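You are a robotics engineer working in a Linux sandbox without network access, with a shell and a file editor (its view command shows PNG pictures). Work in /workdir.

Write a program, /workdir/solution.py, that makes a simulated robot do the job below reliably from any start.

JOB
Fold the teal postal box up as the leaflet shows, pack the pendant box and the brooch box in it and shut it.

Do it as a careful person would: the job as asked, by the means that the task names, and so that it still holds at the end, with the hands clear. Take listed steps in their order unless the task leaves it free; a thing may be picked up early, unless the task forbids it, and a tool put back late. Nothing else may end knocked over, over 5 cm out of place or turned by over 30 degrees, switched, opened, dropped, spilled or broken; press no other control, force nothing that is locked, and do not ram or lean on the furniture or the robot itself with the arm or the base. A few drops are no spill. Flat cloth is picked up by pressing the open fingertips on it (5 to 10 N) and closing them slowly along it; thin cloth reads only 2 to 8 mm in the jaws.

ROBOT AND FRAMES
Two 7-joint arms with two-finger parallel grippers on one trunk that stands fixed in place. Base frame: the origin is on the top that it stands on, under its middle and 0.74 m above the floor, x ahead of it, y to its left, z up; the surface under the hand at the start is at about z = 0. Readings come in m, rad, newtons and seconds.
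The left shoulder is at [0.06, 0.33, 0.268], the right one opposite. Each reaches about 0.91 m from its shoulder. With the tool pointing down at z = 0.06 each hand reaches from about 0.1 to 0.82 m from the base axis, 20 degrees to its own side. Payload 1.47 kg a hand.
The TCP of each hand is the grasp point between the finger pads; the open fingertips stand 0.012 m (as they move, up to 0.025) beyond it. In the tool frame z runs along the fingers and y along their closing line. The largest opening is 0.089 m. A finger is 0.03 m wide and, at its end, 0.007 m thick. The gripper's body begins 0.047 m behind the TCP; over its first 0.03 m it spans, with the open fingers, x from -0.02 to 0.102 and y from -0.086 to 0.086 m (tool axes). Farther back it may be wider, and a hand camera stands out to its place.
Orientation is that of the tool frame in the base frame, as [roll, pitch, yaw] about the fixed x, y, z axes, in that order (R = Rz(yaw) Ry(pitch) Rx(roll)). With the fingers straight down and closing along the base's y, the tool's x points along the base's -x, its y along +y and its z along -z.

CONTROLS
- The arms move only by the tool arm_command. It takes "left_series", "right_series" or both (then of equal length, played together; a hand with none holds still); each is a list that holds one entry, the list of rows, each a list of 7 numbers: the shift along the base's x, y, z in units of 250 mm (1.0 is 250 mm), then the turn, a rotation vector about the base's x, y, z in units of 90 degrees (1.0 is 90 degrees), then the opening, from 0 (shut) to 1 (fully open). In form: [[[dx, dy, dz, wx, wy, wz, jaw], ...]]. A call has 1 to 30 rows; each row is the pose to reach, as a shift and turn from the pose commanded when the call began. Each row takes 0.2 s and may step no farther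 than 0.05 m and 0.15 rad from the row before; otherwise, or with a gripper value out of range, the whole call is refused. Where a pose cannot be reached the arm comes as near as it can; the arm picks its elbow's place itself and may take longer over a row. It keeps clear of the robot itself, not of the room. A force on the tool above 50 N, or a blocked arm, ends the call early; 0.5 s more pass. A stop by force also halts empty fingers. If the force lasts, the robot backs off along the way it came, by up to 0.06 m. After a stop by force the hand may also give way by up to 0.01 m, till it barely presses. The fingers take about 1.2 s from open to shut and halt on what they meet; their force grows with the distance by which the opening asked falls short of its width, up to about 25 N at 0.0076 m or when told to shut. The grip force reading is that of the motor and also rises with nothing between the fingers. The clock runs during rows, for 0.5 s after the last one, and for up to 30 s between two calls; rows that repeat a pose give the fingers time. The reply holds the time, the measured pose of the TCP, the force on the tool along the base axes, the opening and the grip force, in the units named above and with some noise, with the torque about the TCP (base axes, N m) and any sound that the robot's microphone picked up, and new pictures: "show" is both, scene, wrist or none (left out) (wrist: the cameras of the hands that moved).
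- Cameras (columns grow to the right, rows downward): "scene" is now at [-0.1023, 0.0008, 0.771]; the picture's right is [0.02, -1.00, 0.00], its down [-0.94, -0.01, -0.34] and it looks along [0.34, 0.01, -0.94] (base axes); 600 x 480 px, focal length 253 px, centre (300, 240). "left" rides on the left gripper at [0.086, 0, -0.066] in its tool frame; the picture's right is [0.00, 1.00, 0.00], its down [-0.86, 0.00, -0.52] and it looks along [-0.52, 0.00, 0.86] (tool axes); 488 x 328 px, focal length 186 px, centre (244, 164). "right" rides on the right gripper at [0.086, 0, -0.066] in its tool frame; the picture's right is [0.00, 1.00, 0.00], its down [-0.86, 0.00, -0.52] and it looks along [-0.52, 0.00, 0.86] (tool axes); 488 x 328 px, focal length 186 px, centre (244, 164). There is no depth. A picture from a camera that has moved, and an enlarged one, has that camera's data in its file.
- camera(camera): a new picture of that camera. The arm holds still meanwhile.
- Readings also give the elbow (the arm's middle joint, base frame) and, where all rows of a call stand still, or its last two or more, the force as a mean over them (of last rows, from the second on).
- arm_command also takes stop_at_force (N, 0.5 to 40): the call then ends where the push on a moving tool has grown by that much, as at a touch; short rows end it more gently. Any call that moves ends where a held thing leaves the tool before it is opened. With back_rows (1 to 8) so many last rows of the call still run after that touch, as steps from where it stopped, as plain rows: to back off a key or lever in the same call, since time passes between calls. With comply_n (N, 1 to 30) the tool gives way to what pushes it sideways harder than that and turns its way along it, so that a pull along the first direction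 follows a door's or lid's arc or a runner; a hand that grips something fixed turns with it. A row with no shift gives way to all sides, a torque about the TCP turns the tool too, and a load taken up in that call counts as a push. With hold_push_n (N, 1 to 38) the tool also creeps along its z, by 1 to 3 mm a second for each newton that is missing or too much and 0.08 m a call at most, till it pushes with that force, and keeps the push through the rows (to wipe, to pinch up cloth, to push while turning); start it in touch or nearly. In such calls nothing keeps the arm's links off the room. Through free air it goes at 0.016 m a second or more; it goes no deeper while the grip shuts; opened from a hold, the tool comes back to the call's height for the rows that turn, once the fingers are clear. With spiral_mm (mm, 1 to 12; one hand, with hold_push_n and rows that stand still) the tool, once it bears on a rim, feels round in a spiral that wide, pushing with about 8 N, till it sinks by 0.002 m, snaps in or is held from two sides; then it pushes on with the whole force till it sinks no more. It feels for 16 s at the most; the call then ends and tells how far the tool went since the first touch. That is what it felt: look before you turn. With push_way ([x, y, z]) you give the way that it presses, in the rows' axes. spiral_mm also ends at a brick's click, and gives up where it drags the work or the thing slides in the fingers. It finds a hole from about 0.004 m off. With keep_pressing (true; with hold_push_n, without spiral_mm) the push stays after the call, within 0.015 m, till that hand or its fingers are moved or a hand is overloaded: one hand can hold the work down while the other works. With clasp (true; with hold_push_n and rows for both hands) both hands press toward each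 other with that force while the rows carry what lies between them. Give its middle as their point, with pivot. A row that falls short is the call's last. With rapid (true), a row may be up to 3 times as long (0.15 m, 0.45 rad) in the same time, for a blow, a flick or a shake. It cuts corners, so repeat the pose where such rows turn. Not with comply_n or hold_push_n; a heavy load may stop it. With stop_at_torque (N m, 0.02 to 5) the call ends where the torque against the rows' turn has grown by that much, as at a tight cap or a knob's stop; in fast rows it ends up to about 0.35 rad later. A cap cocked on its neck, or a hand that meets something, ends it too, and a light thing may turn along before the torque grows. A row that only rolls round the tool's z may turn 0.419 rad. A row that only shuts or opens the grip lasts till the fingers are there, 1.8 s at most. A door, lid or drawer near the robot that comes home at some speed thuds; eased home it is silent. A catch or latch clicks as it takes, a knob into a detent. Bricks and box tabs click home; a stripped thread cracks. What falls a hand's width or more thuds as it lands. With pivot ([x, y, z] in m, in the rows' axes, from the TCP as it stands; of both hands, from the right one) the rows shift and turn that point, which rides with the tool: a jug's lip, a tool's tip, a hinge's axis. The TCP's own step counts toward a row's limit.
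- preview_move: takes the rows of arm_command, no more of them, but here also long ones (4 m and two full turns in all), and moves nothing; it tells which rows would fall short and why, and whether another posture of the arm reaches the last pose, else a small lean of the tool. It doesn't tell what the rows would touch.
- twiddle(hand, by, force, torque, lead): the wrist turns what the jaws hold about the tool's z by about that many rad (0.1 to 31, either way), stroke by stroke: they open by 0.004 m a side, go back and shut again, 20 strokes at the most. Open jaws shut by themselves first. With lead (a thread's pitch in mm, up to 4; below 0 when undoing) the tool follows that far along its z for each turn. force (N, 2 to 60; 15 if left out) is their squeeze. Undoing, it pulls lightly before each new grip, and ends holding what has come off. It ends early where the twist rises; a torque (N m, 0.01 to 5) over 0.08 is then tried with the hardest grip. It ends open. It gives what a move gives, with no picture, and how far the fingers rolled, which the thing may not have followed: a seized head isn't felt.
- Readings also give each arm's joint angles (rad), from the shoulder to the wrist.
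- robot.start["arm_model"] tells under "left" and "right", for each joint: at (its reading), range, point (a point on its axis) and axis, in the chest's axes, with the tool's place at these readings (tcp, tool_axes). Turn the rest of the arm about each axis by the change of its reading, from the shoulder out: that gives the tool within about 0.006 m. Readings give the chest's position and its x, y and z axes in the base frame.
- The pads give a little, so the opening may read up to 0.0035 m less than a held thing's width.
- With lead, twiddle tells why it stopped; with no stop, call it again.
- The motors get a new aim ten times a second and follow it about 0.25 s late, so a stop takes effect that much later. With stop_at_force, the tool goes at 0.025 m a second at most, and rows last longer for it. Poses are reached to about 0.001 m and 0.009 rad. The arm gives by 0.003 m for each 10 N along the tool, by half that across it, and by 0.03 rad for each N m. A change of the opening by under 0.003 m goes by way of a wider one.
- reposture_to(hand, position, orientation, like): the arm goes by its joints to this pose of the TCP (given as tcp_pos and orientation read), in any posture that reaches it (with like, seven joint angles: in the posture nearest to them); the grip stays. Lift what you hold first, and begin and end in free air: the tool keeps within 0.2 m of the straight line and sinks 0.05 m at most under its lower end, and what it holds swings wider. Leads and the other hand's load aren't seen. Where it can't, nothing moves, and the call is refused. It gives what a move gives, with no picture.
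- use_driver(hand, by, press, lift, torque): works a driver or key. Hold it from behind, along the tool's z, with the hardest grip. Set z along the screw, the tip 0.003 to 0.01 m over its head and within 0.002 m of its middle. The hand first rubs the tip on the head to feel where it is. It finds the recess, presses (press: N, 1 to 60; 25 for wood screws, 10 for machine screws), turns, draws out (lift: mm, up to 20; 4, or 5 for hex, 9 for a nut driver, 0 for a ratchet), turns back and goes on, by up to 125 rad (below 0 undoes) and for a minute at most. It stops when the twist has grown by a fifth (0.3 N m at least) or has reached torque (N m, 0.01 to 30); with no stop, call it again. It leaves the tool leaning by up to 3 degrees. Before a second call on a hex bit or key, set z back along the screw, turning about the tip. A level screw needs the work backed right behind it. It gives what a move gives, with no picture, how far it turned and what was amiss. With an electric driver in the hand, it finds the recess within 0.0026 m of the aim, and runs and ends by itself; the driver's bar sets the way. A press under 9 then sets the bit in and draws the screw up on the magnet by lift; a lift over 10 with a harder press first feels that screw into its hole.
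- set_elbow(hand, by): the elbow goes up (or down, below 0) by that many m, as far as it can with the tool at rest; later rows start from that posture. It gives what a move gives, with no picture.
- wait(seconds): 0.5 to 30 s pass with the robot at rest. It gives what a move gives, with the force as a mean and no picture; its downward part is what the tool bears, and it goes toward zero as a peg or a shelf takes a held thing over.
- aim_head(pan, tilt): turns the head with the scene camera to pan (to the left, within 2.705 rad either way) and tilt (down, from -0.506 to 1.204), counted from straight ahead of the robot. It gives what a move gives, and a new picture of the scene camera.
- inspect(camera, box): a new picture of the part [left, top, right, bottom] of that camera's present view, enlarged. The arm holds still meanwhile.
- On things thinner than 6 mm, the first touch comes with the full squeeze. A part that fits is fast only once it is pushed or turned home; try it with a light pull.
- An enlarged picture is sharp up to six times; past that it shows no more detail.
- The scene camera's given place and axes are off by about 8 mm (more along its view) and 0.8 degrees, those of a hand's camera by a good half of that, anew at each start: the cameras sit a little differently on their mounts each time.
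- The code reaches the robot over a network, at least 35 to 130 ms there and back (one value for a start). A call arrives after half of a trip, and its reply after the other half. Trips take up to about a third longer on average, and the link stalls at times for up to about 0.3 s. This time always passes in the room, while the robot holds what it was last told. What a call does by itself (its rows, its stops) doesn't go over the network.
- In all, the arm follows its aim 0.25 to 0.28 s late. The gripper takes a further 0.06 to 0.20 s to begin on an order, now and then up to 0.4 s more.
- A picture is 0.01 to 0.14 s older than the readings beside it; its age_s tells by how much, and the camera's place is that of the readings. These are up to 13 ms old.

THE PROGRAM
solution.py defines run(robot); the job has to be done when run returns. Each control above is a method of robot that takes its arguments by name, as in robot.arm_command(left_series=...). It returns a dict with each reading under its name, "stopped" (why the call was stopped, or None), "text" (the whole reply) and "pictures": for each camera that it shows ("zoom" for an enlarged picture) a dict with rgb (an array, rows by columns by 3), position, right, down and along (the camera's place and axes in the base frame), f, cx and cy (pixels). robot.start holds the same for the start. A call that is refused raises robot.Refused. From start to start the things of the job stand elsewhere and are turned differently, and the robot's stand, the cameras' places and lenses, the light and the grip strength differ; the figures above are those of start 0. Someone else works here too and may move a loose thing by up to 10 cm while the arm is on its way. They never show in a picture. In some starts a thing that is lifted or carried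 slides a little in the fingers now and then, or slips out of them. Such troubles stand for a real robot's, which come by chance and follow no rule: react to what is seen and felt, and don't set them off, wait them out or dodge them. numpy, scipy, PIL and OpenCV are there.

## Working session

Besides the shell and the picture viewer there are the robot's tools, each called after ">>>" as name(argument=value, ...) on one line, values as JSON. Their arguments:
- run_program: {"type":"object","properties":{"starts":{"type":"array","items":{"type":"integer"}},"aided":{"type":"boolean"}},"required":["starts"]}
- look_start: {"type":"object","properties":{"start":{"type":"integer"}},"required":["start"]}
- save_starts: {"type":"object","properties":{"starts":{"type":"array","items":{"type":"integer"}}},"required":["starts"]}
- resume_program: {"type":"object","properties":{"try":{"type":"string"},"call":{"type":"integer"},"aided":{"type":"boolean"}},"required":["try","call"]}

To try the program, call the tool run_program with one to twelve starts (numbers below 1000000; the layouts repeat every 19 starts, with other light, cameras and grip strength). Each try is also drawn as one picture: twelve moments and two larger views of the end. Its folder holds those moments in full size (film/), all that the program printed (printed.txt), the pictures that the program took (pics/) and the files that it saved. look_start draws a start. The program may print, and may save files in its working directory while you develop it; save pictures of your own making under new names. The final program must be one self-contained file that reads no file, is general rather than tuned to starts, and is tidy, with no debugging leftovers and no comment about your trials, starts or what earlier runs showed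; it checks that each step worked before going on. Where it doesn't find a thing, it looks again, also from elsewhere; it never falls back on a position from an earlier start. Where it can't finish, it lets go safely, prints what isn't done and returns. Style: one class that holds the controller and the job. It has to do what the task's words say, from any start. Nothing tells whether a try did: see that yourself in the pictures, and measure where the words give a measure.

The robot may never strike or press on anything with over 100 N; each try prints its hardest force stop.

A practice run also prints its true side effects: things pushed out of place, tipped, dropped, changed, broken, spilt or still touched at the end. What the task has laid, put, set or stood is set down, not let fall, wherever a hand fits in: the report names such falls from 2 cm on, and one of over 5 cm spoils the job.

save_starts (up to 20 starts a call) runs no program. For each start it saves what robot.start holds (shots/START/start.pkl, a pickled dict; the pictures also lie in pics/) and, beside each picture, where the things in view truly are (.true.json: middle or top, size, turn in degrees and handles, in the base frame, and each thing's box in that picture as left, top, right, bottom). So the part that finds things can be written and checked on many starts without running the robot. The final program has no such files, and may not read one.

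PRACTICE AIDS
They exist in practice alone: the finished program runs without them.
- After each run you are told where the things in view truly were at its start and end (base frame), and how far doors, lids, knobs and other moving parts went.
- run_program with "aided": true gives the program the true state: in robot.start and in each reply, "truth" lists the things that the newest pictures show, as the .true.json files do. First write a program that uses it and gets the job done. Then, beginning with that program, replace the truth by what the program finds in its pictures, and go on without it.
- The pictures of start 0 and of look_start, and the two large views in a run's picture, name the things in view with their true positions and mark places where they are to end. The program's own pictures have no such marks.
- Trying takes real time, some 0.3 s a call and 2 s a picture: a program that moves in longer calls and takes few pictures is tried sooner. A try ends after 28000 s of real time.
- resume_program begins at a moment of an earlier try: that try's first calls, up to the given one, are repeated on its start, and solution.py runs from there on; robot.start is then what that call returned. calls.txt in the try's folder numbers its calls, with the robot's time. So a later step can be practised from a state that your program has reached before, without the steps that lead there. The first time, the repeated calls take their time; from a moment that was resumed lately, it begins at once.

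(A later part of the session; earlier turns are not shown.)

```bash
cd /workdir && cat src/f_motion.py src/g_plan.py
```

```text
    # Motion

    def call(self, control, **arguments):
        try:
            reply = getattr(self.robot, control)(**arguments)
        except self.robot.Refused as refusal:
            raise Setback(f'{control} was refused: {refusal}') from refusal
        if 'left_tcp_pos' in reply:
            self.reading = reply
        for hand, reason in re.findall(r'(left|right) hand (out of reach.*)', reply['text']):
            self.barred[hand].append(self.joints(hand)[0])
            reply['stopped'] = reason
        return reply

    def move(self, hand, path, step=40, swing=7, rest=0, holding=False, **options):
        """Take a hand through way points in the base frame, by steps of a fifth of a second."""
        rows = spaced([self.aim[hand], *path], step, swing)[1:]
        rows += rows[-1:] * rest
        restarts = 0
        while rows:
            start = self.aim[hand]
            tcp = start.tip - start.axes[:, 2] * finger_reach(start.opening)
            opening, series = start.opening, []
            for row in rows[:30]:
                # The gripper makes small changes by way of a wide opening, so they are left out.
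                left = abs(rows[-1].opening - row.opening)
                if abs(row.opening - opening) >= 3.6 and not 0.01 < left < 3.6:
                    opening = row.opening
                shift = row.tip - row.axes[:, 2] * finger_reach(opening) - tcp
                series.append([*shift / 250, *turn_between(start.axes, row.axes) / 90,
                               np.clip(opening / OPEN, 0, 1)])
            reply = self.call('arm_command', **{f'{hand}_series': [np.array(series).tolist()]},
                              **options)
            if not reply['stopped']:
                self.aim[hand] = rows[len(series) - 1]._replace(opening=opening)
                rows = rows[len(series):]
                continue
            done = max(int((re.findall(r'row (\d+)', reply['stopped']) or [1])[0]) - 1, 0)
            helper, press = OTHER[hand], self.aim[OTHER[hand]]
            self.call('wait', seconds=0.6)
            self.aim = {each: self.measured(each) for each in HANDS}
            restarts += 1
            if holding or restarts > 3 or 'held thing' not in reply['stopped']:
                raise Setback(f'the {hand} hand was stopped: {reply["stopped"]}')
            # A stop relaxes both arms, so a hand that held the box down has to press anew.
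            if press.tip[2] < self.aim[helper].tip[2] - 2 and self.force(helper)[2] < 10:
                self.move(helper, [press], 5)
            rows = spaced([self.aim[hand], rows[done]], 10, swing)[1:] + rows[done + 1:]

    def go(self, hand, path, *pace, **options):
        """Take a hand through way points in the box frame."""
        self.move(hand, [placed(point, self.pose) for point in path], *pace, **options)

    def set_jaws(self, hand, opening, rest=1):
        self.move(hand, [self.aim[hand]._replace(opening=opening)], rest=rest)

    def rise(self, hand, height):
        """Loosen the fingers and lift the hand straight up."""
        opening = max(self.aim[hand].opening + 6, self.measured(hand).opening + 4)
        loose = self.aim[hand]._replace(opening=np.clip(opening, 25, OPEN))
        self.move(hand, [lifted(loose, 1), raised(loose, max(height, loose.tip[2]))], 25, rest=1)

    def free_postures(self, hand):
        """Postures in the air, to pass through or to wait in; the first ones are for resting."""
        grid = np.array(list(itertools.product(
            (0, -120, 120), (270, 360, 460), (330, 430, 220), (-10, 15, -35, 40, -60, 70, -85, 100))))
        camera, far, height, bearing = grid.T
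        bearing = -SIDE[hand] * bearing
        tips = np.c_[self.arms[hand]['points'][0, :2] + far[:, None] * ray(bearing), height]
        joints, found = self.posture(hand, Way(tips, spin(bearing + camera) @ tool(0), OPEN))
        return joints[found & (self.joint_room(hand, joints) > 0.15)]

    def airspace(self, hand, joints, other):
        """The clearance of postures on the way, with the other arm's balls where they are."""
        balls = self.balls(hand, joints, self.aim[hand].opening)
        gaps = [self.clearance(hand, balls), gap(balls[:, 4:], other[4:]) - SHYNESS,
                (balls[:, 17:, 2] - balls[:, 17:, 3]).min(1) - 25]
        if self.pose is not None:
            gaps.append(gap(balls[:, 14:], as_balls(self.surface(BOX, self.pose)[::2])))
        return np.min(gaps, 0)

    def route(self, hand, ends, other):
        """Postures that lead from one to another, each straight from the last; None if none do."""
        _, _, tcp, axes = self.links(hand, ends)
        above = [self.follow(hand, ends, Way(tcp + height * UP, axes, OPEN), 8)[0]
                 for height in (70, 150, 240)]
        stops = np.concatenate([ends, *above, self.stops[hand]])
        room = self.airspace(hand, stops, other)
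        if room[1] < 0:
            return None
        limits = np.minimum(room - 3, 20)
        usable = np.flatnonzero((room > 22) & (self.joint_room(hand, stops) > 0.1)
                                | (np.arange(len(stops)) < 8))
        lengths = np.linalg.norm((stops[:, None] - stops) * [3, 3, 2, 2, 1, 1, 0.6], axis=-1)

        def clear(first, second):
            first, second = np.broadcast_arrays(first, second)
            shares = np.linspace(0, 1, int(lengths[first, second].max() * 4) + 3)
            joints = np.linspace(stops[first], stops[second], len(shares), axis=1)
            room = self.airspace(hand, joints.reshape(-1, 7), other).reshape(len(first), -1)
            floor = np.minimum(np.minimum(limits[first], limits[second]), 20)
            return (room > np.maximum(floor, limits[:2].min())[:, None]).all(1)

        for pool in (usable[:2], usable[:8], usable):
            pairs = np.array(list(itertools.product(pool[clear(0, pool)], pool[clear(pool, 1)])))
            first, second = pairs.T
            pairs = pairs[np.argsort(lengths[0, first] + lengths[first, second]
                                     + lengths[second, 1], kind='stable')][:400]
            for some in np.array_split(pairs, len(pairs) // 25 + 1):
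                good = some[clear(*some.T)]
                if len(good):
                    return stops[[i for i in dict.fromkeys(good[0]) if i > 1] + [1]]
        return None

    def swing_through(self, hand, postures):
        """Go by the joints, in hops short enough to keep to the planned way."""
        for goal in postures:
            start = self.joints(hand)[0]
            count = int(np.abs((goal - start) * [1, 1, 1, 1, 0.7, 0.7, 0.5]).max() / 0.8) + 1
            for joints in np.linspace(start, goal, count + 1)[1:]:
                _, _, tcp, axes = self.links(hand, np.linspace(self.joints(hand)[0], joints, 6))
                opening = self.aim[hand].opening
                path = [Way(*point, opening)
                        for point in zip(tcp + axes[..., 2] * finger_reach(opening), axes)]
                try:
                    stopped = self.call(
                        'reposture_to', hand=hand, position=(tcp[-1] / 1000).tolist(),
                        orientation=Rotation.from_matrix(axes[-1]).as_euler('xyz').tolist(),
                        like=joints.tolist())['stopped']
                except Setback:
                    self.move(hand, path[1:], 20, 4)
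                    stopped = np.abs(self.joints(hand) - joints).max() > 0.25 and 'off its way'
                self.aim[hand] = path[-1]
                if stopped:
                    self.aim = {each: self.measured(each) for each in HANDS}
                    raise Setback(f'the {hand} arm was stopped: {stopped}')

    def travel(self, *legs):
        """Go to a series of (hand, posture), if the whole series is clear; whether it is."""
        now, routes = {hand: self.joints(hand) for hand in HANDS}, []
        for hand, goal in legs:
            other = self.balls(OTHER[hand], now[OTHER[hand]], self.aim[OTHER[hand]].opening)[0]
            routes.append(self.route(hand, np.r_[now[hand], [goal]], other))
            if routes[-1] is None:
                return False
            now[hand] = goal[None]
        for (hand, _), postures in zip(legs, routes):
            self.swing_through(hand, postures)
        return True

    def waiting_postures(self, hand, busy, wide):
        """A few postures, the nearest first, in which an arm keeps wide of the other's balls."""
        stops = np.r_[self.joints(hand), self.stops[hand]]
        busy = busy[..., 4:, :].reshape(-1, 4)
        room = np.minimum(self.airspace(hand, stops, busy[:5]) + wide - 40,
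                          gap(self.balls(hand, stops, OPEN)[:, 4:], busy))
        order = np.argsort(np.abs(stops - stops[0]).sum(1) + np.maximum(wide - room, 0))
        return stops[order[room[order] > 10][:30:6]]

    def rest(self, skip=0):
        """Draw the arms back, out of each other's way and of the scene camera's."""
        for hand in HANDS * 2:
            clear = self.airspace(hand, self.stops[hand], self.balls_now(OTHER[hand])) > 35
            for goal in self.stops[hand][clear][skip:][:2]:
                if np.abs(goal - self.joints(hand)).max() < 0.1 or self.travel((hand, goal)):
                    break

    def approach(self, goals, busy):
        """Bring the hands to postures, if they can; one without keeps clear of the busy balls."""
        def series():
            choices = [goals]
            for hand in set(HANDS) - set(goals):
                choices = [{**goals, hand: posture}
                           for posture in self.waiting_postures(hand, busy, 40)]
            for choice, order in itertools.product(choices, (HANDS, HANDS[::-1])):
                yield [(hand, choice[hand]) for hand in order]
            for choice, first in itertools.product(choices[:1], goals):
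                second = OTHER[first]
                ends = self.balls(first, np.r_[self.joints(first), [goals[first]]], OPEN)
                for aside in self.waiting_postures(second, ends, 120):
                    yield (second, aside), (first, choice[first]), (second, choice[second])

        if any(self.travel(*legs) for legs in series()):
            return True
        self.rest()
        return any(self.travel(*legs) for legs in series())

    # Planning

    def track(self, hand, points, style, ignore=()):
        """Follow way points, for many cases at once: first postures, balls and clearances."""
        first, reached = self.posture(hand, points[0], style)
        alive, joints = np.flatnonzero(reached), first[reached]
        balls = np.zeros((len(first), len(points), 37, 4), np.float32)
        room = np.full((len(first), len(points)), -np.inf)
        for i, point in enumerate(points):
            if not len(alive):
                break
            joints, found = self.follow(hand, joints, Way(point.tip[alive], point.axes[alive],
                                                          point.opening))
            balls[alive, i] = self.balls(hand, joints, point.opening)
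            room[alive, i] = np.minimum(self.clearance(hand, balls[alive, i], ignore),
                                        200 * (self.joint_room(hand, joints) - 0.06) * found)
            joints, alive = (part[room[alive, i] > 0] for part in (joints, alive))
        return first, balls, room

    def rate(self, task, poses, enough, hands=HANDS):
        """For each pose of the box, the clearance of the best way to do a task, and its plan."""
        sweep = np.stack([self.rim(BOX, shape) for shape in task.shapes])
        sweep = sweep[:, np.ptp(sweep, axis=0).max(1) > 1].reshape(-1, 3)
        limit = np.full(len(poses), enough)
        if len(sweep):
            limit = np.minimum(limit, self.box_room(thinned(sweep, 20), poses))
        packed, pace = self.contents(), (130, 30) if len(poses) > 1 else (40, 10)
        best, plans, tracks = np.zeros(len(poses)), [None] * len(poses), {}

        def tracked(hand, path, style):
            key = hand, id(path), style
            if key not in tracks:
                points = [placed(point, poses) for point in spaced(path, *pace)]
                first, balls, room = self.track(hand, points, style, packed)
                low = [self.beyond_edges(point.tip).max(-1) for point in points
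                       if point.tip[0, 2] < 4]
                tracks[key] = first, balls, np.min([room.min(1), *np.negative(low)], 0)
            return tracks[key]

        styles = [(work, hold) for work in STYLES for hold in STYLES if STYLES[0] in (work, hold)]
        for (style, hold_style), option, hand in itertools.product(styles, task.options, hands):
            if (best + 3 > limit).all() or not option.hold and hold_style != STYLES[0]:
                continue
            first, balls, room = tracked(hand, option.path, style)
            room, postures = np.minimum(room, limit), {hand: first}
            if option.hold and (room > best + 3).any():
                postures[OTHER[hand]], held, held_room = tracked(OTHER[hand], option.hold, hold_style)
                room = np.minimum(room, held_room)
                mine = np.flatnonzero(room > best + 3)
                one, two = balls[mine][:, :, None], held[mine][:, None]
                apart = np.minimum(gap(one[..., 4:17, :], two[..., 4:, :]),
                                   gap(one[..., 17:, :], two[..., 4:17, :]))
                apart[:, 0, 0] -= SHYNESS
                room[mine] = np.minimum(room[mine], apart.min((1, 2)))
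            for i in np.flatnonzero(room > best + 3):
                best[i] = room[i]
                plans[i] = Plan(option, hand, {k: v[i] for k, v in postures.items()}, balls[i])
        return best, plans

    def carry_grips(self):
        """Ways to take hold of the box: by a side that stands, or else by pressing on it."""
        walls = [s for name, s in SIDE.items() if self.folds[f'{name} side'] > 60]
        axes, origin = self.frames(BOX, (0, 0, 0))['floor']
        if walls:
            return [way(origin + axes @ (87 * s, 0, 22), tool(camera), 36)
                    for s in walls for camera in (90, 270)]
        return [way((0, v, CARD), tool(camera), 70) for v in (-100, 30, 160)
                for camera in (0, 90, 180, 270)]

    def carry_map(self):
        """Poses that the box may take, with a graph of the carries and new grips between them."""
        counts, steps = np.array([41, 41, 36]), np.array([25, 25, 10])
        cells = np.stack(np.indices(counts), -1).reshape(-1, 3)
        poses = self.pose + (cells - counts // 2) * steps
        points = thinned(self.rim(BOX), 20)
        floor = min(12, self.box_room(points, self.pose) - 2)
        keep = np.arange(len(poses))
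        for few in (points[-1:], points[::12], points):
            room = self.box_room(few, poses[keep])
            keep, room = keep[room > floor], room[room > floor]
        poses, count = poses[keep], len(keep)
        torus = cKDTree(cells[keep], boxsize=[99, 99, counts[2]])
        first, second = torus.query_pairs(1.8, output_type='ndarray').T
        crowding = 1 + np.maximum(25 - room, 0) / 4
        lengths = pose_distance(poses[first], poses[second]) * (crowding[first] + crowding[second]) / 2
        grips = list(itertools.product(HANDS, self.carry_grips()))
        packed = self.contents()
        changes, edges = pose_change(poses[first], poses[second]), []
        for layer, (hand, grip) in enumerate(grips, 1):
            joints, _, room = self.track(hand, [placed(point, poses) for point in
                                                (raised(grip, self.hover()), grip)], STYLES[0], packed)
            good = room.min(1) > 10
            linked = good[first] & good[second] & (np.abs(joints[first] - joints[second]).max(1) < 1)
            if grip.tip[2] <= CARD:
                # Pressed card turns as a pull at that point turns it, however the hand turns.
                lever = 45 - grip.tip[1]
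                pull = ((changes[:, :2] * ray(poses[first, 2])).sum(1)
                        - grip.tip[1] * np.radians(changes[:, 2]))
                linked &= abs(np.degrees(lever * pull / (115 ** 2 + lever ** 2)) - changes[:, 2]) < 4
            edges.append((first[linked] + layer * count, second[linked] + layer * count,
                          lengths[linked]))
            good = np.flatnonzero(good)
            edges.append((good, good + layer * count, np.full(len(good), 120)))
        first, second, lengths = map(np.concatenate, zip(*edges))
        size = count * (len(grips) + 1)
        return poses, grips, sparse.csr_matrix((lengths, (first, second)), (size, size))

    def best_place(self, stages, poses, costs):
        """Which pose serves the most of the tasks to come, and the cheapest of those."""
        pool = np.flatnonzero(np.isfinite(costs) & np.all(
            [pose_distance(poses, pose) > 30 for pose in self.bad_places], 0))
        pool = pool[np.argsort(costs[pool])]
        pool = pool[np.unique((np.linspace(0, 1, 500) ** 2 * (len(pool) - 1)).astype(int))]
        shape, chosen, flat = dict(self.folds), None, len(self.carry_grips()) > 4
        for stage in stages:
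            tasks = [task for task in (build(shape) for build in stage) if not task.done]
            if not tasks:
                continue
            rooms = np.array([self.rate(task, poses[pool], 18)[0] for task in tasks])
            least = 15 if chosen is not None else np.clip(rooms.max(), 8, 12 if flat else 15)
            served = (rooms >= least).sum(0)
            if not served.any():
                break
            pool = pool[served >= (1 if flat else served.max())]
            chosen = pool[0]
            if flat or served.max() < len(tasks):
                break
            for task in tasks:
                shape = {name: angle if task.shapes[-1][name] == task.shapes[0][name]
                         else task.shapes[-1][name] for name, angle in shape.items()}
        return chosen
```

```bash
cd /workdir && cat src/h_tasks.py
```

```text
    # Holding and touching

    def hover(self, shape=None):
        """A height at which the fingers clear the box."""
        return max(100, *(self.surface(BOX, folds={**(shape or {}), 'reared': reared})[:, 2].max()
                          + 30 for reared in (0, 1)))

    @staticmethod
    def holds_at(spots, aways):
        """Kinds of hold, leaning away or upright, each at all of some spots, the best first."""
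        kinds = [(away + behind, away, lean, 44) for away in aways
                 for behind, lean in ((0, 24), (0, 12), (180, 18))]
        kinds += [(camera, 0, 0, 24) for camera in (0, 90, 180, 270)]
        return [[touching((*spot, CARD), UP, tool(*kind), opening) for spot in spots]
                for *kind, opening in kinds]

    def with_holds(self, works, shapes, holds):
        """Options that pair each path with holds that keep clear of it and of the box."""
        points = np.concatenate([self.surface(BOX, folds=shapes[i]) for i in (1, -1)])
        standing = as_balls(points[points[:, 2] > 14])
        height = max(self.hover(shapes[i]) for i in (0, -1))
        holds = [[[raised(hold, height), hold] for hold in kind
                  if gap(self.hand_balls(hold), standing) > -3
                  and (self.hand_balls(hold)[4:] @ [0, 0, 1, -1]).min() > 8] for kind in holds]
        options = []
        for path, act in works:
            busy = np.array([self.hand_balls(point) for point in spaced(path, 40, 15)])
            for kind in holds:
                options += [Option(hold, path, act) for hold in kind
                            if gap(self.hand_balls(hold[1]), busy).min() > 3
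                            and gap(self.hand_balls(hold[0]), busy[[0, -1]]).min() > SHYNESS + 3][:1]
        return options

    def hold(self, hand, path, against=None, force=28, steady=False):
        """Press the box down with one hand, braced against a push that is to come.

        A steady hold is kept by the robot's force control, so that it outlasts a stop.
        """
        self.go(hand, path[:1])
        self.go(hand, [lifted(path[-1], 8)], 14)
        depth = 1
        for _ in range(8):
            self.go(hand, [lifted(path[-1], -depth)], 4, rest=2)
            lack = force - self.force(hand)[2]
            if -6 < lack < 3:
                break
            # The arm's stiffness varies tenfold with its posture, so the steps begin small.
            stiffness = max((force - lack) / max(depth, 1), 1)
            depth += np.clip(lack / stiffness, -2, np.clip(0.6 * depth, 1.2, 5))
        pinned = self.measured(hand).tip
        if lack > 0.3 * force or abs(pinned[2] - path[-1].tip[2]) > 7:
            raise Setback(f'the {hand} hand does not hold the box down')
        if against is not None:
            brace = np.clip((self.force(hand) + 6 * against) * [1, 1, 0] / 1.3, -10, 10)
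            self.go(hand, [path[-1]._replace(tip=path[-1].tip + brace - 1.2 * depth * UP)], 2, rest=2)
            self.note(BOX, self.pose + (self.measured(hand).tip - pinned) * [1, 1, 0])
        if steady:
            self.move(hand, [self.aim[hand]], rest=3, hold_push_n=force, keep_pressing=True,
                      push_way=[0, 0, -1])

    def bite(self, hand, edge, out, camera, force):
        """Press the sides of the fingers against an edge on the table, so as to lift it.

        Gives how far out the edge really is, and how far in and up the hand must aim from there.
        """
        def at(outside, height):
            return [touching(edge + outside * out + height * UP, out, tool(camera), 25)]

        self.go(hand, at(8, 60) + at(8, 8))
        self.go(hand, at(8, -0.5), 4, rest=2)
        idle, start = self.force(hand) @ out, self.tip(hand)
        if self.measured(hand).tip[2] > 1.8:
            raise Setback('the fingers came down on the card')
        for outside in (-3, -6, -9):
            self.go(hand, at(outside, -0.5), 3, rest=2)
            if self.force(hand) @ out - idle > 3:
                break
        else:
            raise Setback('no edge was felt')
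        shift, depth, height = 8 + (self.tip(hand) - start) @ out, force / 2.2, -1.5
        for _ in range(5):
            self.go(hand, at(shift - depth, height), 2, rest=3)
            lack, support = force + idle - self.force(hand) @ out, self.force(hand)[2]
            above = (self.tip(hand) - start)[2]
            if abs(lack) < 2 and above < 0.6 and support < 5:
                break
            depth += np.clip(lack / 2, -3, 3)
            height += -above - 0.5 if above > 0.4 else np.clip((support - 2) / 4, 0, 3)
        return shift, depth, height + 0.5

    def pinch(self, hand, width):
        self.set_jaws(hand, 0, rest=3)
        found = self.measured(hand).opening
        if not width - 5 < found < width + 3:
            raise Setback(f'the fingers closed to {found:.0f} mm, not to {width:.0f} mm')

    # Folding a panel up from the table

    @staticmethod
    def arc(hinge, outward, length, camera, angle, depth=0, lift=0):
        """Where the fingers push a panel: on its edge till it stands, then on its face."""
        out = np.r_[ray(outward), 0]
        axes = tool(camera, outward, np.interp(angle, (60, 130), (0, 10)))
        if angle <= 90:
            short = length < 60
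            far = (length * cos(angle) + 1.5 * sin(angle)
                   - depth * np.interp(angle, (20, 60) if short else (30, 70), (1, 0)))
            under = np.interp(angle, (0, 15, 40, 90), (0, 0.7, 5, 7) if short else (0, 0.7, 2, 5))
            lift *= np.interp(angle, (10, 25) if short and lift > 0 else (40, 70), (1, 0))
            return touching(hinge + far * out + (length * sin(angle) - under + lift) * UP, out, axes, 25)
        normal = out * sin(angle) - UP * cos(angle)
        far = length - np.interp(angle, (90, 110), (7, 12))
        return touching(hinge + (out * cos(angle) + UP * sin(angle)) * far + 1.5 * (normal + UP),
                        normal, axes, 25)

    def crease_task(self, crease, options, shapes, least):
        """The task to make a crease keep an angle; the more tries it took, the less will do."""
        name = f'fold the {crease}'
        return Task(name, options, shapes,
                    shapes[0][crease] >= least - np.clip(3 * self.tries[name] - 3, 0, 9))

    def fold_task(self, crease, outward, length, end, least, holds, shape, force=14, dwell=1,
                  offsets=(0,)):
        """Fold a crease so far that it keeps at least some angle when it has sprung back."""
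        reared = float(PANELS[crease].hinge[1] > 60)
        shapes = [shape] + [{**shape, 'reared': reared, crease: angle}
                            for angle in (*range(0, min(end, 110), 12), 0.6 * (end - 15) + dwell / 4)]
        options, out = [], np.r_[ray(outward), 0]
        for offset in offsets:
            aside = offset * ray(outward + 90)
            hinge = np.r_[PANELS[crease].hinge + aside, 0]
            works = []
            for camera in (outward, outward + 180):
                arc = partial(self.arc, hinge, outward, length, camera)
                path = [arc(0, -8), *map(arc, (30, 60, min(end, 90), end)), arc(0.5 * end - 20, -12)]
                works.append(([raised(path[0], self.hover(shape)), *path,
                               raised(path[-1], self.hover(shapes[-1]))],
                              partial(self.fold, crease, hinge, outward, length, camera, end,
                                      force, dwell)))
            along = np.r_[aside[0], max(aside[1], SLOTS), 0]
            options += self.with_holds(works, shapes, [
                [hold._replace(tip=hold.tip + along) for hold in kind] for kind in holds])
        return self.crease_task(crease, options, shapes, least)

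    def fold(self, crease, hinge, outward, length, camera, end, force, dwell, hand, hold):
        out, start = np.r_[ray(outward), 0], self.folds[crease]
        self.hold(OTHER[hand], hold, out)
        shift = depth = lift = 0
        low = length * sin(start) < 18
        if low:
            shift, depth, lift = self.bite(hand, hinge + length * cos(start) * out, out, camera,
                                           force if start < 8 else force / 2)
        arc = partial(self.arc, hinge + shift * out, outward, length, camera)
        if not low:
            entry = lifted(arc(start, -12), -8)
            self.go(hand, [raised(entry, self.hover()), entry, lifted(arc(start), -8)], 20)
        angles = [angle for angle in (*range(5, 50, 5), *range(50, end, 10), end)
                  if angle > min(start + 3, end - 1)]
        self.go(hand, [arc(angle, depth, lift) for angle in angles if angle <= 90],
                5 if length < 60 else 10, rest=1)
        if end > 90:
            self.go(hand, [arc(angle) for angle in angles if angle > 90], 10, rest=1)
        self.call('wait', seconds=dwell)
        loose = 0.5 * end - 20
        back = [arc(angle, 0, -5) for angle in np.arange(end - 12, loose, -12)] + [arc(loose, -12)]
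        self.go(hand, [point._replace(opening=30) for point in back], 15)

    def side_task(self, name, shape):
        s = SIDE[name]
        holds = self.holds_at([(-u * s, 0) for u in (20, 35, 50, 62)], [90 + 90 * s])
        return self.fold_task(f'{name} side', 90 - 90 * s, 44.5, 142, 80, holds, shape, dwell=30,
                              offsets=(0, 30, -30))

    def wing_task(self, name, shape):
        s = SIDE[name]
        holds = self.holds_at([(-u * s, 181) for u in (20, 35, 50, 60)], [90 + 90 * s])
        return self.fold_task(f'{name} wing', 90 - 90 * s, 36.5, 172, 84, holds, shape)

    def flap_task(self, shape):
        """The flap is left springy, for its rubbing on the inner wall keeps the lid shut."""
        holds = self.holds_at([(0, v) for v in (165, 150, 135, 124)], [270])
        return self.fold_task('flap', 90, 37, 100, 38, holds, shape)

    def back_wall_task(self, shape):
        """The back crease is the stiffest, so the body is reared up against the pinned wall."""
        holds = [[touching((0, 95, CARD), UP, tool(90, 90, 38), 20)]]
        return self.fold_task('back wall', 270, 129.5, 84, 25, holds, shape, force=9, dwell=8)

    # The ears

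    def ear_path(self, s, t, camera, angle, outside=0):
        """Where the shut fingers push an ear, low down, so as not to bend the side out."""
        axes = tool(camera)
        along = np.array([-s * sin(angle), t * cos(angle), 0])
        normal = np.array([s * cos(angle), t * sin(angle), 0])
        x, y = np.abs(normal @ axes[:, :2])
        thick = max(15 * x + 10.5 * y, 8 * x + 16.5 * y)
        return way([89 * s, 61 * t, 12] + 38 * along + (1.5 + outside + thick) * normal, axes, 8)

    def ear_task(self, name, which, least, shape):
        s, t, crease = SIDE[name], 1 if which == 'back' else -1, f'{name} {which} ear'
        end = 168 if which == 'back' else 160
        shapes = [shape] + [{**shape, crease: angle} for angle in range(0, 110, 12)]
        shapes.append({**shape, crease: 0.52 * end, f'{name} side': min(shape[f'{name} side'], 77)})
        start, works = max(shape[crease] - 25, 0), []
        for camera in 90 - 90 * s + np.array([0, 90, -90, 180]):
            at = partial(self.ear_path, s, t, camera)
            entry = at(start, 22 if start < 20 else 3)
            path = [raised(entry, 100), entry, at(90), at(end), at(55), raised(at(55), 100)]
            works.append((path, partial(self.ear, at, entry, start, end)))
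        far = max(-30 * t, SLOTS)
        spots = [(-35 * s, 0), (-55 * s, 0), (-55 * s, far), (0, far), (-50 * s, 150)]
        options = self.with_holds(works, shapes, self.holds_at(spots, [90 + 90 * s, 180 + 90 * t]))
        return self.crease_task(crease, options, shapes, least)

    def ear(self, at, entry, start, end, hand, hold):
        self.hold(OTHER[hand], hold, force=18)
        self.go(hand, [raised(entry, 100), entry], 30)
        self.go(hand, [at(angle) for angle in (*np.arange(start, end, 15), end)], 12, rest=3)
        self.go(hand, [at(angle) for angle in (*range(end - 20, 60, -20), 55)], 25)

    def straighten_task(self, name, shape):
        """Folding its ears bends a side outward, which lifts their tips into the front's way."""
        options = []
        for v, camera in itertools.product((0, 25, -25), (90, 270)):
            grip = way((88 * SIDE[name], v, 22), tool(camera), 50)
            options.append(Option(None, [raised(grip, 100), grip, raised(grip, 100)],
                                  partial(self.straighten, grip)))
        return self.crease_task(f'{name} side', options, [shape, {**shape, f'{name} side': 83}], 80)

    def straighten(self, grip, hand, _):
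        self.go(hand, [lifted(grip, 35)])
        self.go(hand, [grip], 5, stop_at_force=12)
        self.pinch(hand, CARD)
        self.call('wait', seconds=10)
        self.set_jaws(hand, grip.opening)

    # The front wall

    @staticmethod
    def front_edge(wall, top):
        """The lower corner of the inner wall's free edge, with its two creases bent."""
        far, high = (45.2 * ray(wall) + 6.5 * ray(wall + top / 2) + 43 * ray(wall + top)
                     + 1.5 * ray(wall + top - 90))
        return np.array([0, -64 - far, 1.5 + high])

    def curl_task(self, shape):
        """Lift the front off the table and curl it, far enough for the fingers to take it."""
        shapes = [shape] + [{**shape, 'front wall': wall, 'wall top': top}
                            for wall in (0, 13, 26, 55, 40) for top in (0, 20, 65, 43)]
        out, works = np.array([0, -1, 0]), []
        for camera in (270, 90):
            over = [touching((0, v, z), out, tool(camera, 270, 20), 25) for v, z in
                    ((-85, 66), (-50, 68), (-36, 62), (-50, 72), (-90, 72), (-150, 70))]
            start = touching((0, -166, 0), out, tool(camera), 25)
            arc = partial(self.arc, np.array([0, -64, 0]), 270, 48, camera)
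            path = [raised(start, 100), start, over[0], over[2], over[-1], arc(0, -54), arc(68),
                    raised(arc(10, -35), 100)]
            works.append((path, partial(self.curl, camera, over, arc)))
        options = self.with_holds(works, shapes, self.holds_at([(0, 38), (0, 48)], [90]))
        done = shape['front wall'] > 22 and shape['front wall'] + shape['wall top'] > 55
        return Task('curl the front wall', options, shapes, done)

    def curl(self, camera, over, arc, hand, hold):
        out = np.array([0, -1, 0])
        self.hold(OTHER[hand], hold, out)
        if self.folds['wall top'] < 30:
            edge = self.front_edge(self.folds['front wall'], self.folds['wall top'])
            if edge[2] < 18:
                path = []
                shift, depth, lift = self.bite(hand, edge * [1, 1, 0], out, camera,
                                               11 if edge[2] < 6 else 6)
            else:
                shift, depth, lift = 0, 0, -8
                path = [touching(edge + far * out + lift * UP, out, tool(camera), 25)
                        for far in (12, -5)]
                self.go(hand, [raised(path[0], 100), path[0]])
            for angle in (3, 6, 9, 12, 16, 20, 25, 30):
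                point = self.front_edge(angle, 2 * angle)
                if point[1] > edge[1] + 6 or edge[2] < 6:
                    point += ((shift - depth * np.interp(angle, (10, 25), (1, 0.6))) * out
                              + (lift - max(angle - 10, 0) / 2) * UP)
                    path.append(touching(point, out, tool(camera, 270, max(angle - 12, 0) * 0.8), 25))
            self.go(hand, path, 3)
            self.go(hand, over[:3], 6)
            self.go(hand, over[3:], 15)
        # The wall's top creases more readily than its foot, so the foot is folded once more.
        self.go(hand, [raised(arc(0, -54), 70), arc(0, -54, 4)], 20)
        self.go(hand, [arc(0, -15, 4)], 5, stop_at_force=12)
        self.go(hand, [arc(angle, 3) for angle in range(5, 70, 7)], 5, rest=3)
        self.go(hand, [point._replace(opening=30) for point in (arc(45), arc(20, -35))], 15)

    def lock_task(self, shape):
        """Stand the front wall up, roll the inner wall over the ears and seat its tabs."""
        curl = self.curl_task(shape)
        if not curl.done:
            return curl
        shapes = [shape] + [{**shape, 'front wall': wall, 'wall top': top, 'inner wall': inner}
                            for wall in (30, 50, 70) for top, inner in ((45, 0), (45, 25), (50, 50))]
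        shapes.append({**shape, **LOCKED})
        works = []
        for camera in (0, 180):
            path = [way((0, -64 - far, z), tool(camera, 270, lean), opening,
                        (0, cos(camera) * opening / 2)) for far, z, lean, opening in (
                (122, 100, 40, 42), (120, 14, 40, 42), (100, 14, 40, 42), (85, 23, 40, 42),
                (60, 36, 40, 42), (12, 36, 40, 42), (3.5, 36, 40, 42), (3.5, 30, 38, 42),
                (3.5, 24, 35, 42), (2.5, 26, 26, 42), (2, 26, 18, 38), (2, 25, 9, 34),
                (2, 24, 0, 30), (2, 18, 0, 30), (2, 12, 0, 26), (2, 6, 0, 26))]
            works.append(([*path[:2], path[6], path[-1], raised(path[-1], 100)],
                          partial(self.lock, path)))
        options = self.with_holds(works, shapes, self.holds_at([(0, 38), (0, 48)], [90]))
        return Task('lock the front wall', options, shapes, self.is_locked(shape))

    def lock(self, path, hand, hold):
        def upright(v, z, opening):
            return way((0, v, z), path[-1].axes, opening)

        self.hold(OTHER[hand], hold, steady=True)
        self.find(BOX, self.views(), anywhere=False)
        self.go(hand, path[:2], 30)
        self.go(hand, path[2:-3], 10, 5, rest=1)
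        if self.tip(hand)[2] > path[-4].tip[2] + 8:
            raise Setback('the inner wall does not roll over the ears')
        self.go(hand, path[-3:], 5, stop_at_force=25)
        self.rise(OTHER[hand], 60)
        self.go(hand, [upright(-57, 6, 18), upright(-60, 7, 0)], 2, rest=3)
        self.pinch(hand, 9.5)
        self.go(hand, [upright(-60.5, 7, 30)], rest=1)
        self.go(hand, [upright(-60.5, 56, 30), upright(-53, 56, 4)], rest=2)
        self.go(hand, [upright(-53, 43, 4)], 3, rest=2)

    # Setting the body down, and shutting the lid

    def lower_task(self, shape):
        """Rock the reared body back onto its floor, by one of its sides."""
        top, options = shape['back wall'], []
        for ahead, s, camera in itertools.product((0.5, 0, 1), (1, -1), (90, 270)):
            path = [way(turn((-angle, 0, 0)) @ (87 * s, -74, 22) + (0, 64, 1.5),
                        tool(camera, 90, angle - ahead * top), 36) for angle in np.linspace(top, 0, 6)]
            entry, leave = (point._replace(tip=point.tip - 50 * point.axes[:, 2])
                            for point in (path[0], path[-1]))
            path = [raised(entry, self.hover(shape)), entry, *path, leave, lifted(leave, 60)]
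            options.append(Option(None, path, partial(self.lower, path)))
        shapes = [{**shape, 'reared': reared} for reared in (shape['reared'], 0.5, 0)]
        return Task('set the body down', options, shapes, not shape['reared'])

    def lower(self, path, hand, _):
        self.go(hand, path[:3], 20)
        self.pinch(hand, CARD)
        self.go(hand, [point._replace(opening=0) for point in path[3:-2]], 6, 3, holding=True)
        self.set_jaws(hand, 36)
        self.go(hand, path[-2:], 20)

    @staticmethod
    def lid_path(u, camera, wall, lid):
        """The stretches of the way that shuts the lid, with the open fingers astride it.

        The rear finger pushes the lid over; the front one bends the flap and guides it in.
        """
        def on_lid(wall, slope, far):
            return (64, 1.5) + 45.3 * ray(wall) + far * ray(slope) + 1.5 * ray(slope - 90)

        def finger(point, lean, opening=88, which=1):
            return way((u, *point), tool(camera, 90, lean), opening,
                       (0, -which * cos(camera) * opening / 2))

        def pushing(slope, wall=None):
            slopes = (60, 70, 80, 90, 100, 110, 120, 130, 140, 148)
            usual, far, lean = (np.interp(slope, slopes, values) for values in (
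                (60, 68, 76, 82, 86, 88, 90, 90, 90, 90), (101, 98, 92, 84, 76, 70, 68, 68, 68, 68),
                (28, 28, 28, 28, 27, 26, 24, 21, 17, 14)))
            wall = min(usual, slope) if wall is None else wall
            if slope <= 62:
                return finger(on_lid(wall, slope, 119.2) - 18 * ray(62), 28)
            return finger(on_lid(wall, slope, far), lean)

        def bending(wall, slope, flap):
            rear = on_lid(wall, slope, 68)
            front = (on_lid(wall, slope, 117.7) - 1.5 * ray(slope - 90) + 29 * ray(slope + flap)
                     + 1.5 * ray(slope + flap - 90))
            run, climb = rear - front
            return finger(rear, -np.degrees(np.arctan2(climb, run)), np.hypot(run, climb))

        start = pushing(wall + lid, wall)
        start = start._replace(tip=start.tip + 10 * np.r_[0, ray(-28)])
        entry = start._replace(tip=start.tip - 65 * start.axes[:, 2])
        over = [pushing(slope) for slope in (*range(20, 150, 10), 148) if slope > wall + lid + 3]
        bend = [bending(*angles) for angles in
                ((89, 148, 47), (89, 148, 60), (89, 148, 72), (88, 149, 85), (87, 152, 97))]
        guide = [finger((v, z), lean, 56, -1) for v, z, lean in (
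            (-47, 63, -11), (-47, 54, -15), (-48, 52, -10), (-50, 52, -5), (-56, 52, -2),
            (-64, 56, 8), (-90, 58, 12))]
        return [lifted(entry, 30), entry, start], over, bend, guide

    def shut_task(self, shape):
        options = []
        for s in (1, -1):
            hold = way((-25 * s, -70, 44), tool(270, 270, 32), 50)
            for camera in (90 - 90 * s,):
                stretches = self.lid_path(48 * s, camera, shape['back wall'], shape['lid'])
                path = [*stretches[0], *stretches[1][::3], *stretches[3][1::5],
                        stretches[3][-1]._replace(tip=np.array([110 * s, -50, 110]))]
                options.append(Option([raised(hold, 130), hold], path,
                                      partial(self.shut, stretches, path[-1])))
        shapes = [shape] + [{**shape, 'back wall': wall, 'lid': lid}
                            for wall in (35, 50, 65, 80) for lid in (0, 20, 40, 60)]
        shapes += [{**shape, 'back wall': 88, 'lid': lid, 'flap': flap}
                   for lid, flap in ((60, 50), (75, 75), (85, 60), (92, 88))]
        return Task('shut the lid', options, shapes, shape['back wall'] + shape['lid'] > 174)

    def shut(self, stretches, away, hand, hold):
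        entry, over, bend, guide = stretches
        self.hold(OTHER[hand], hold, force=22, steady=True)
        self.go(hand, entry, 20, rest=2)
        self.go(hand, over, 8)
        self.go(hand, bend, 3, 2, rest=2)
        self.go(hand, guide, 2.5, 2, rest=2)
        self.call('wait', seconds=15)
        self.go(hand, [lifted(guide[-1], 15)], 4)
        self.go(hand, [away])
```

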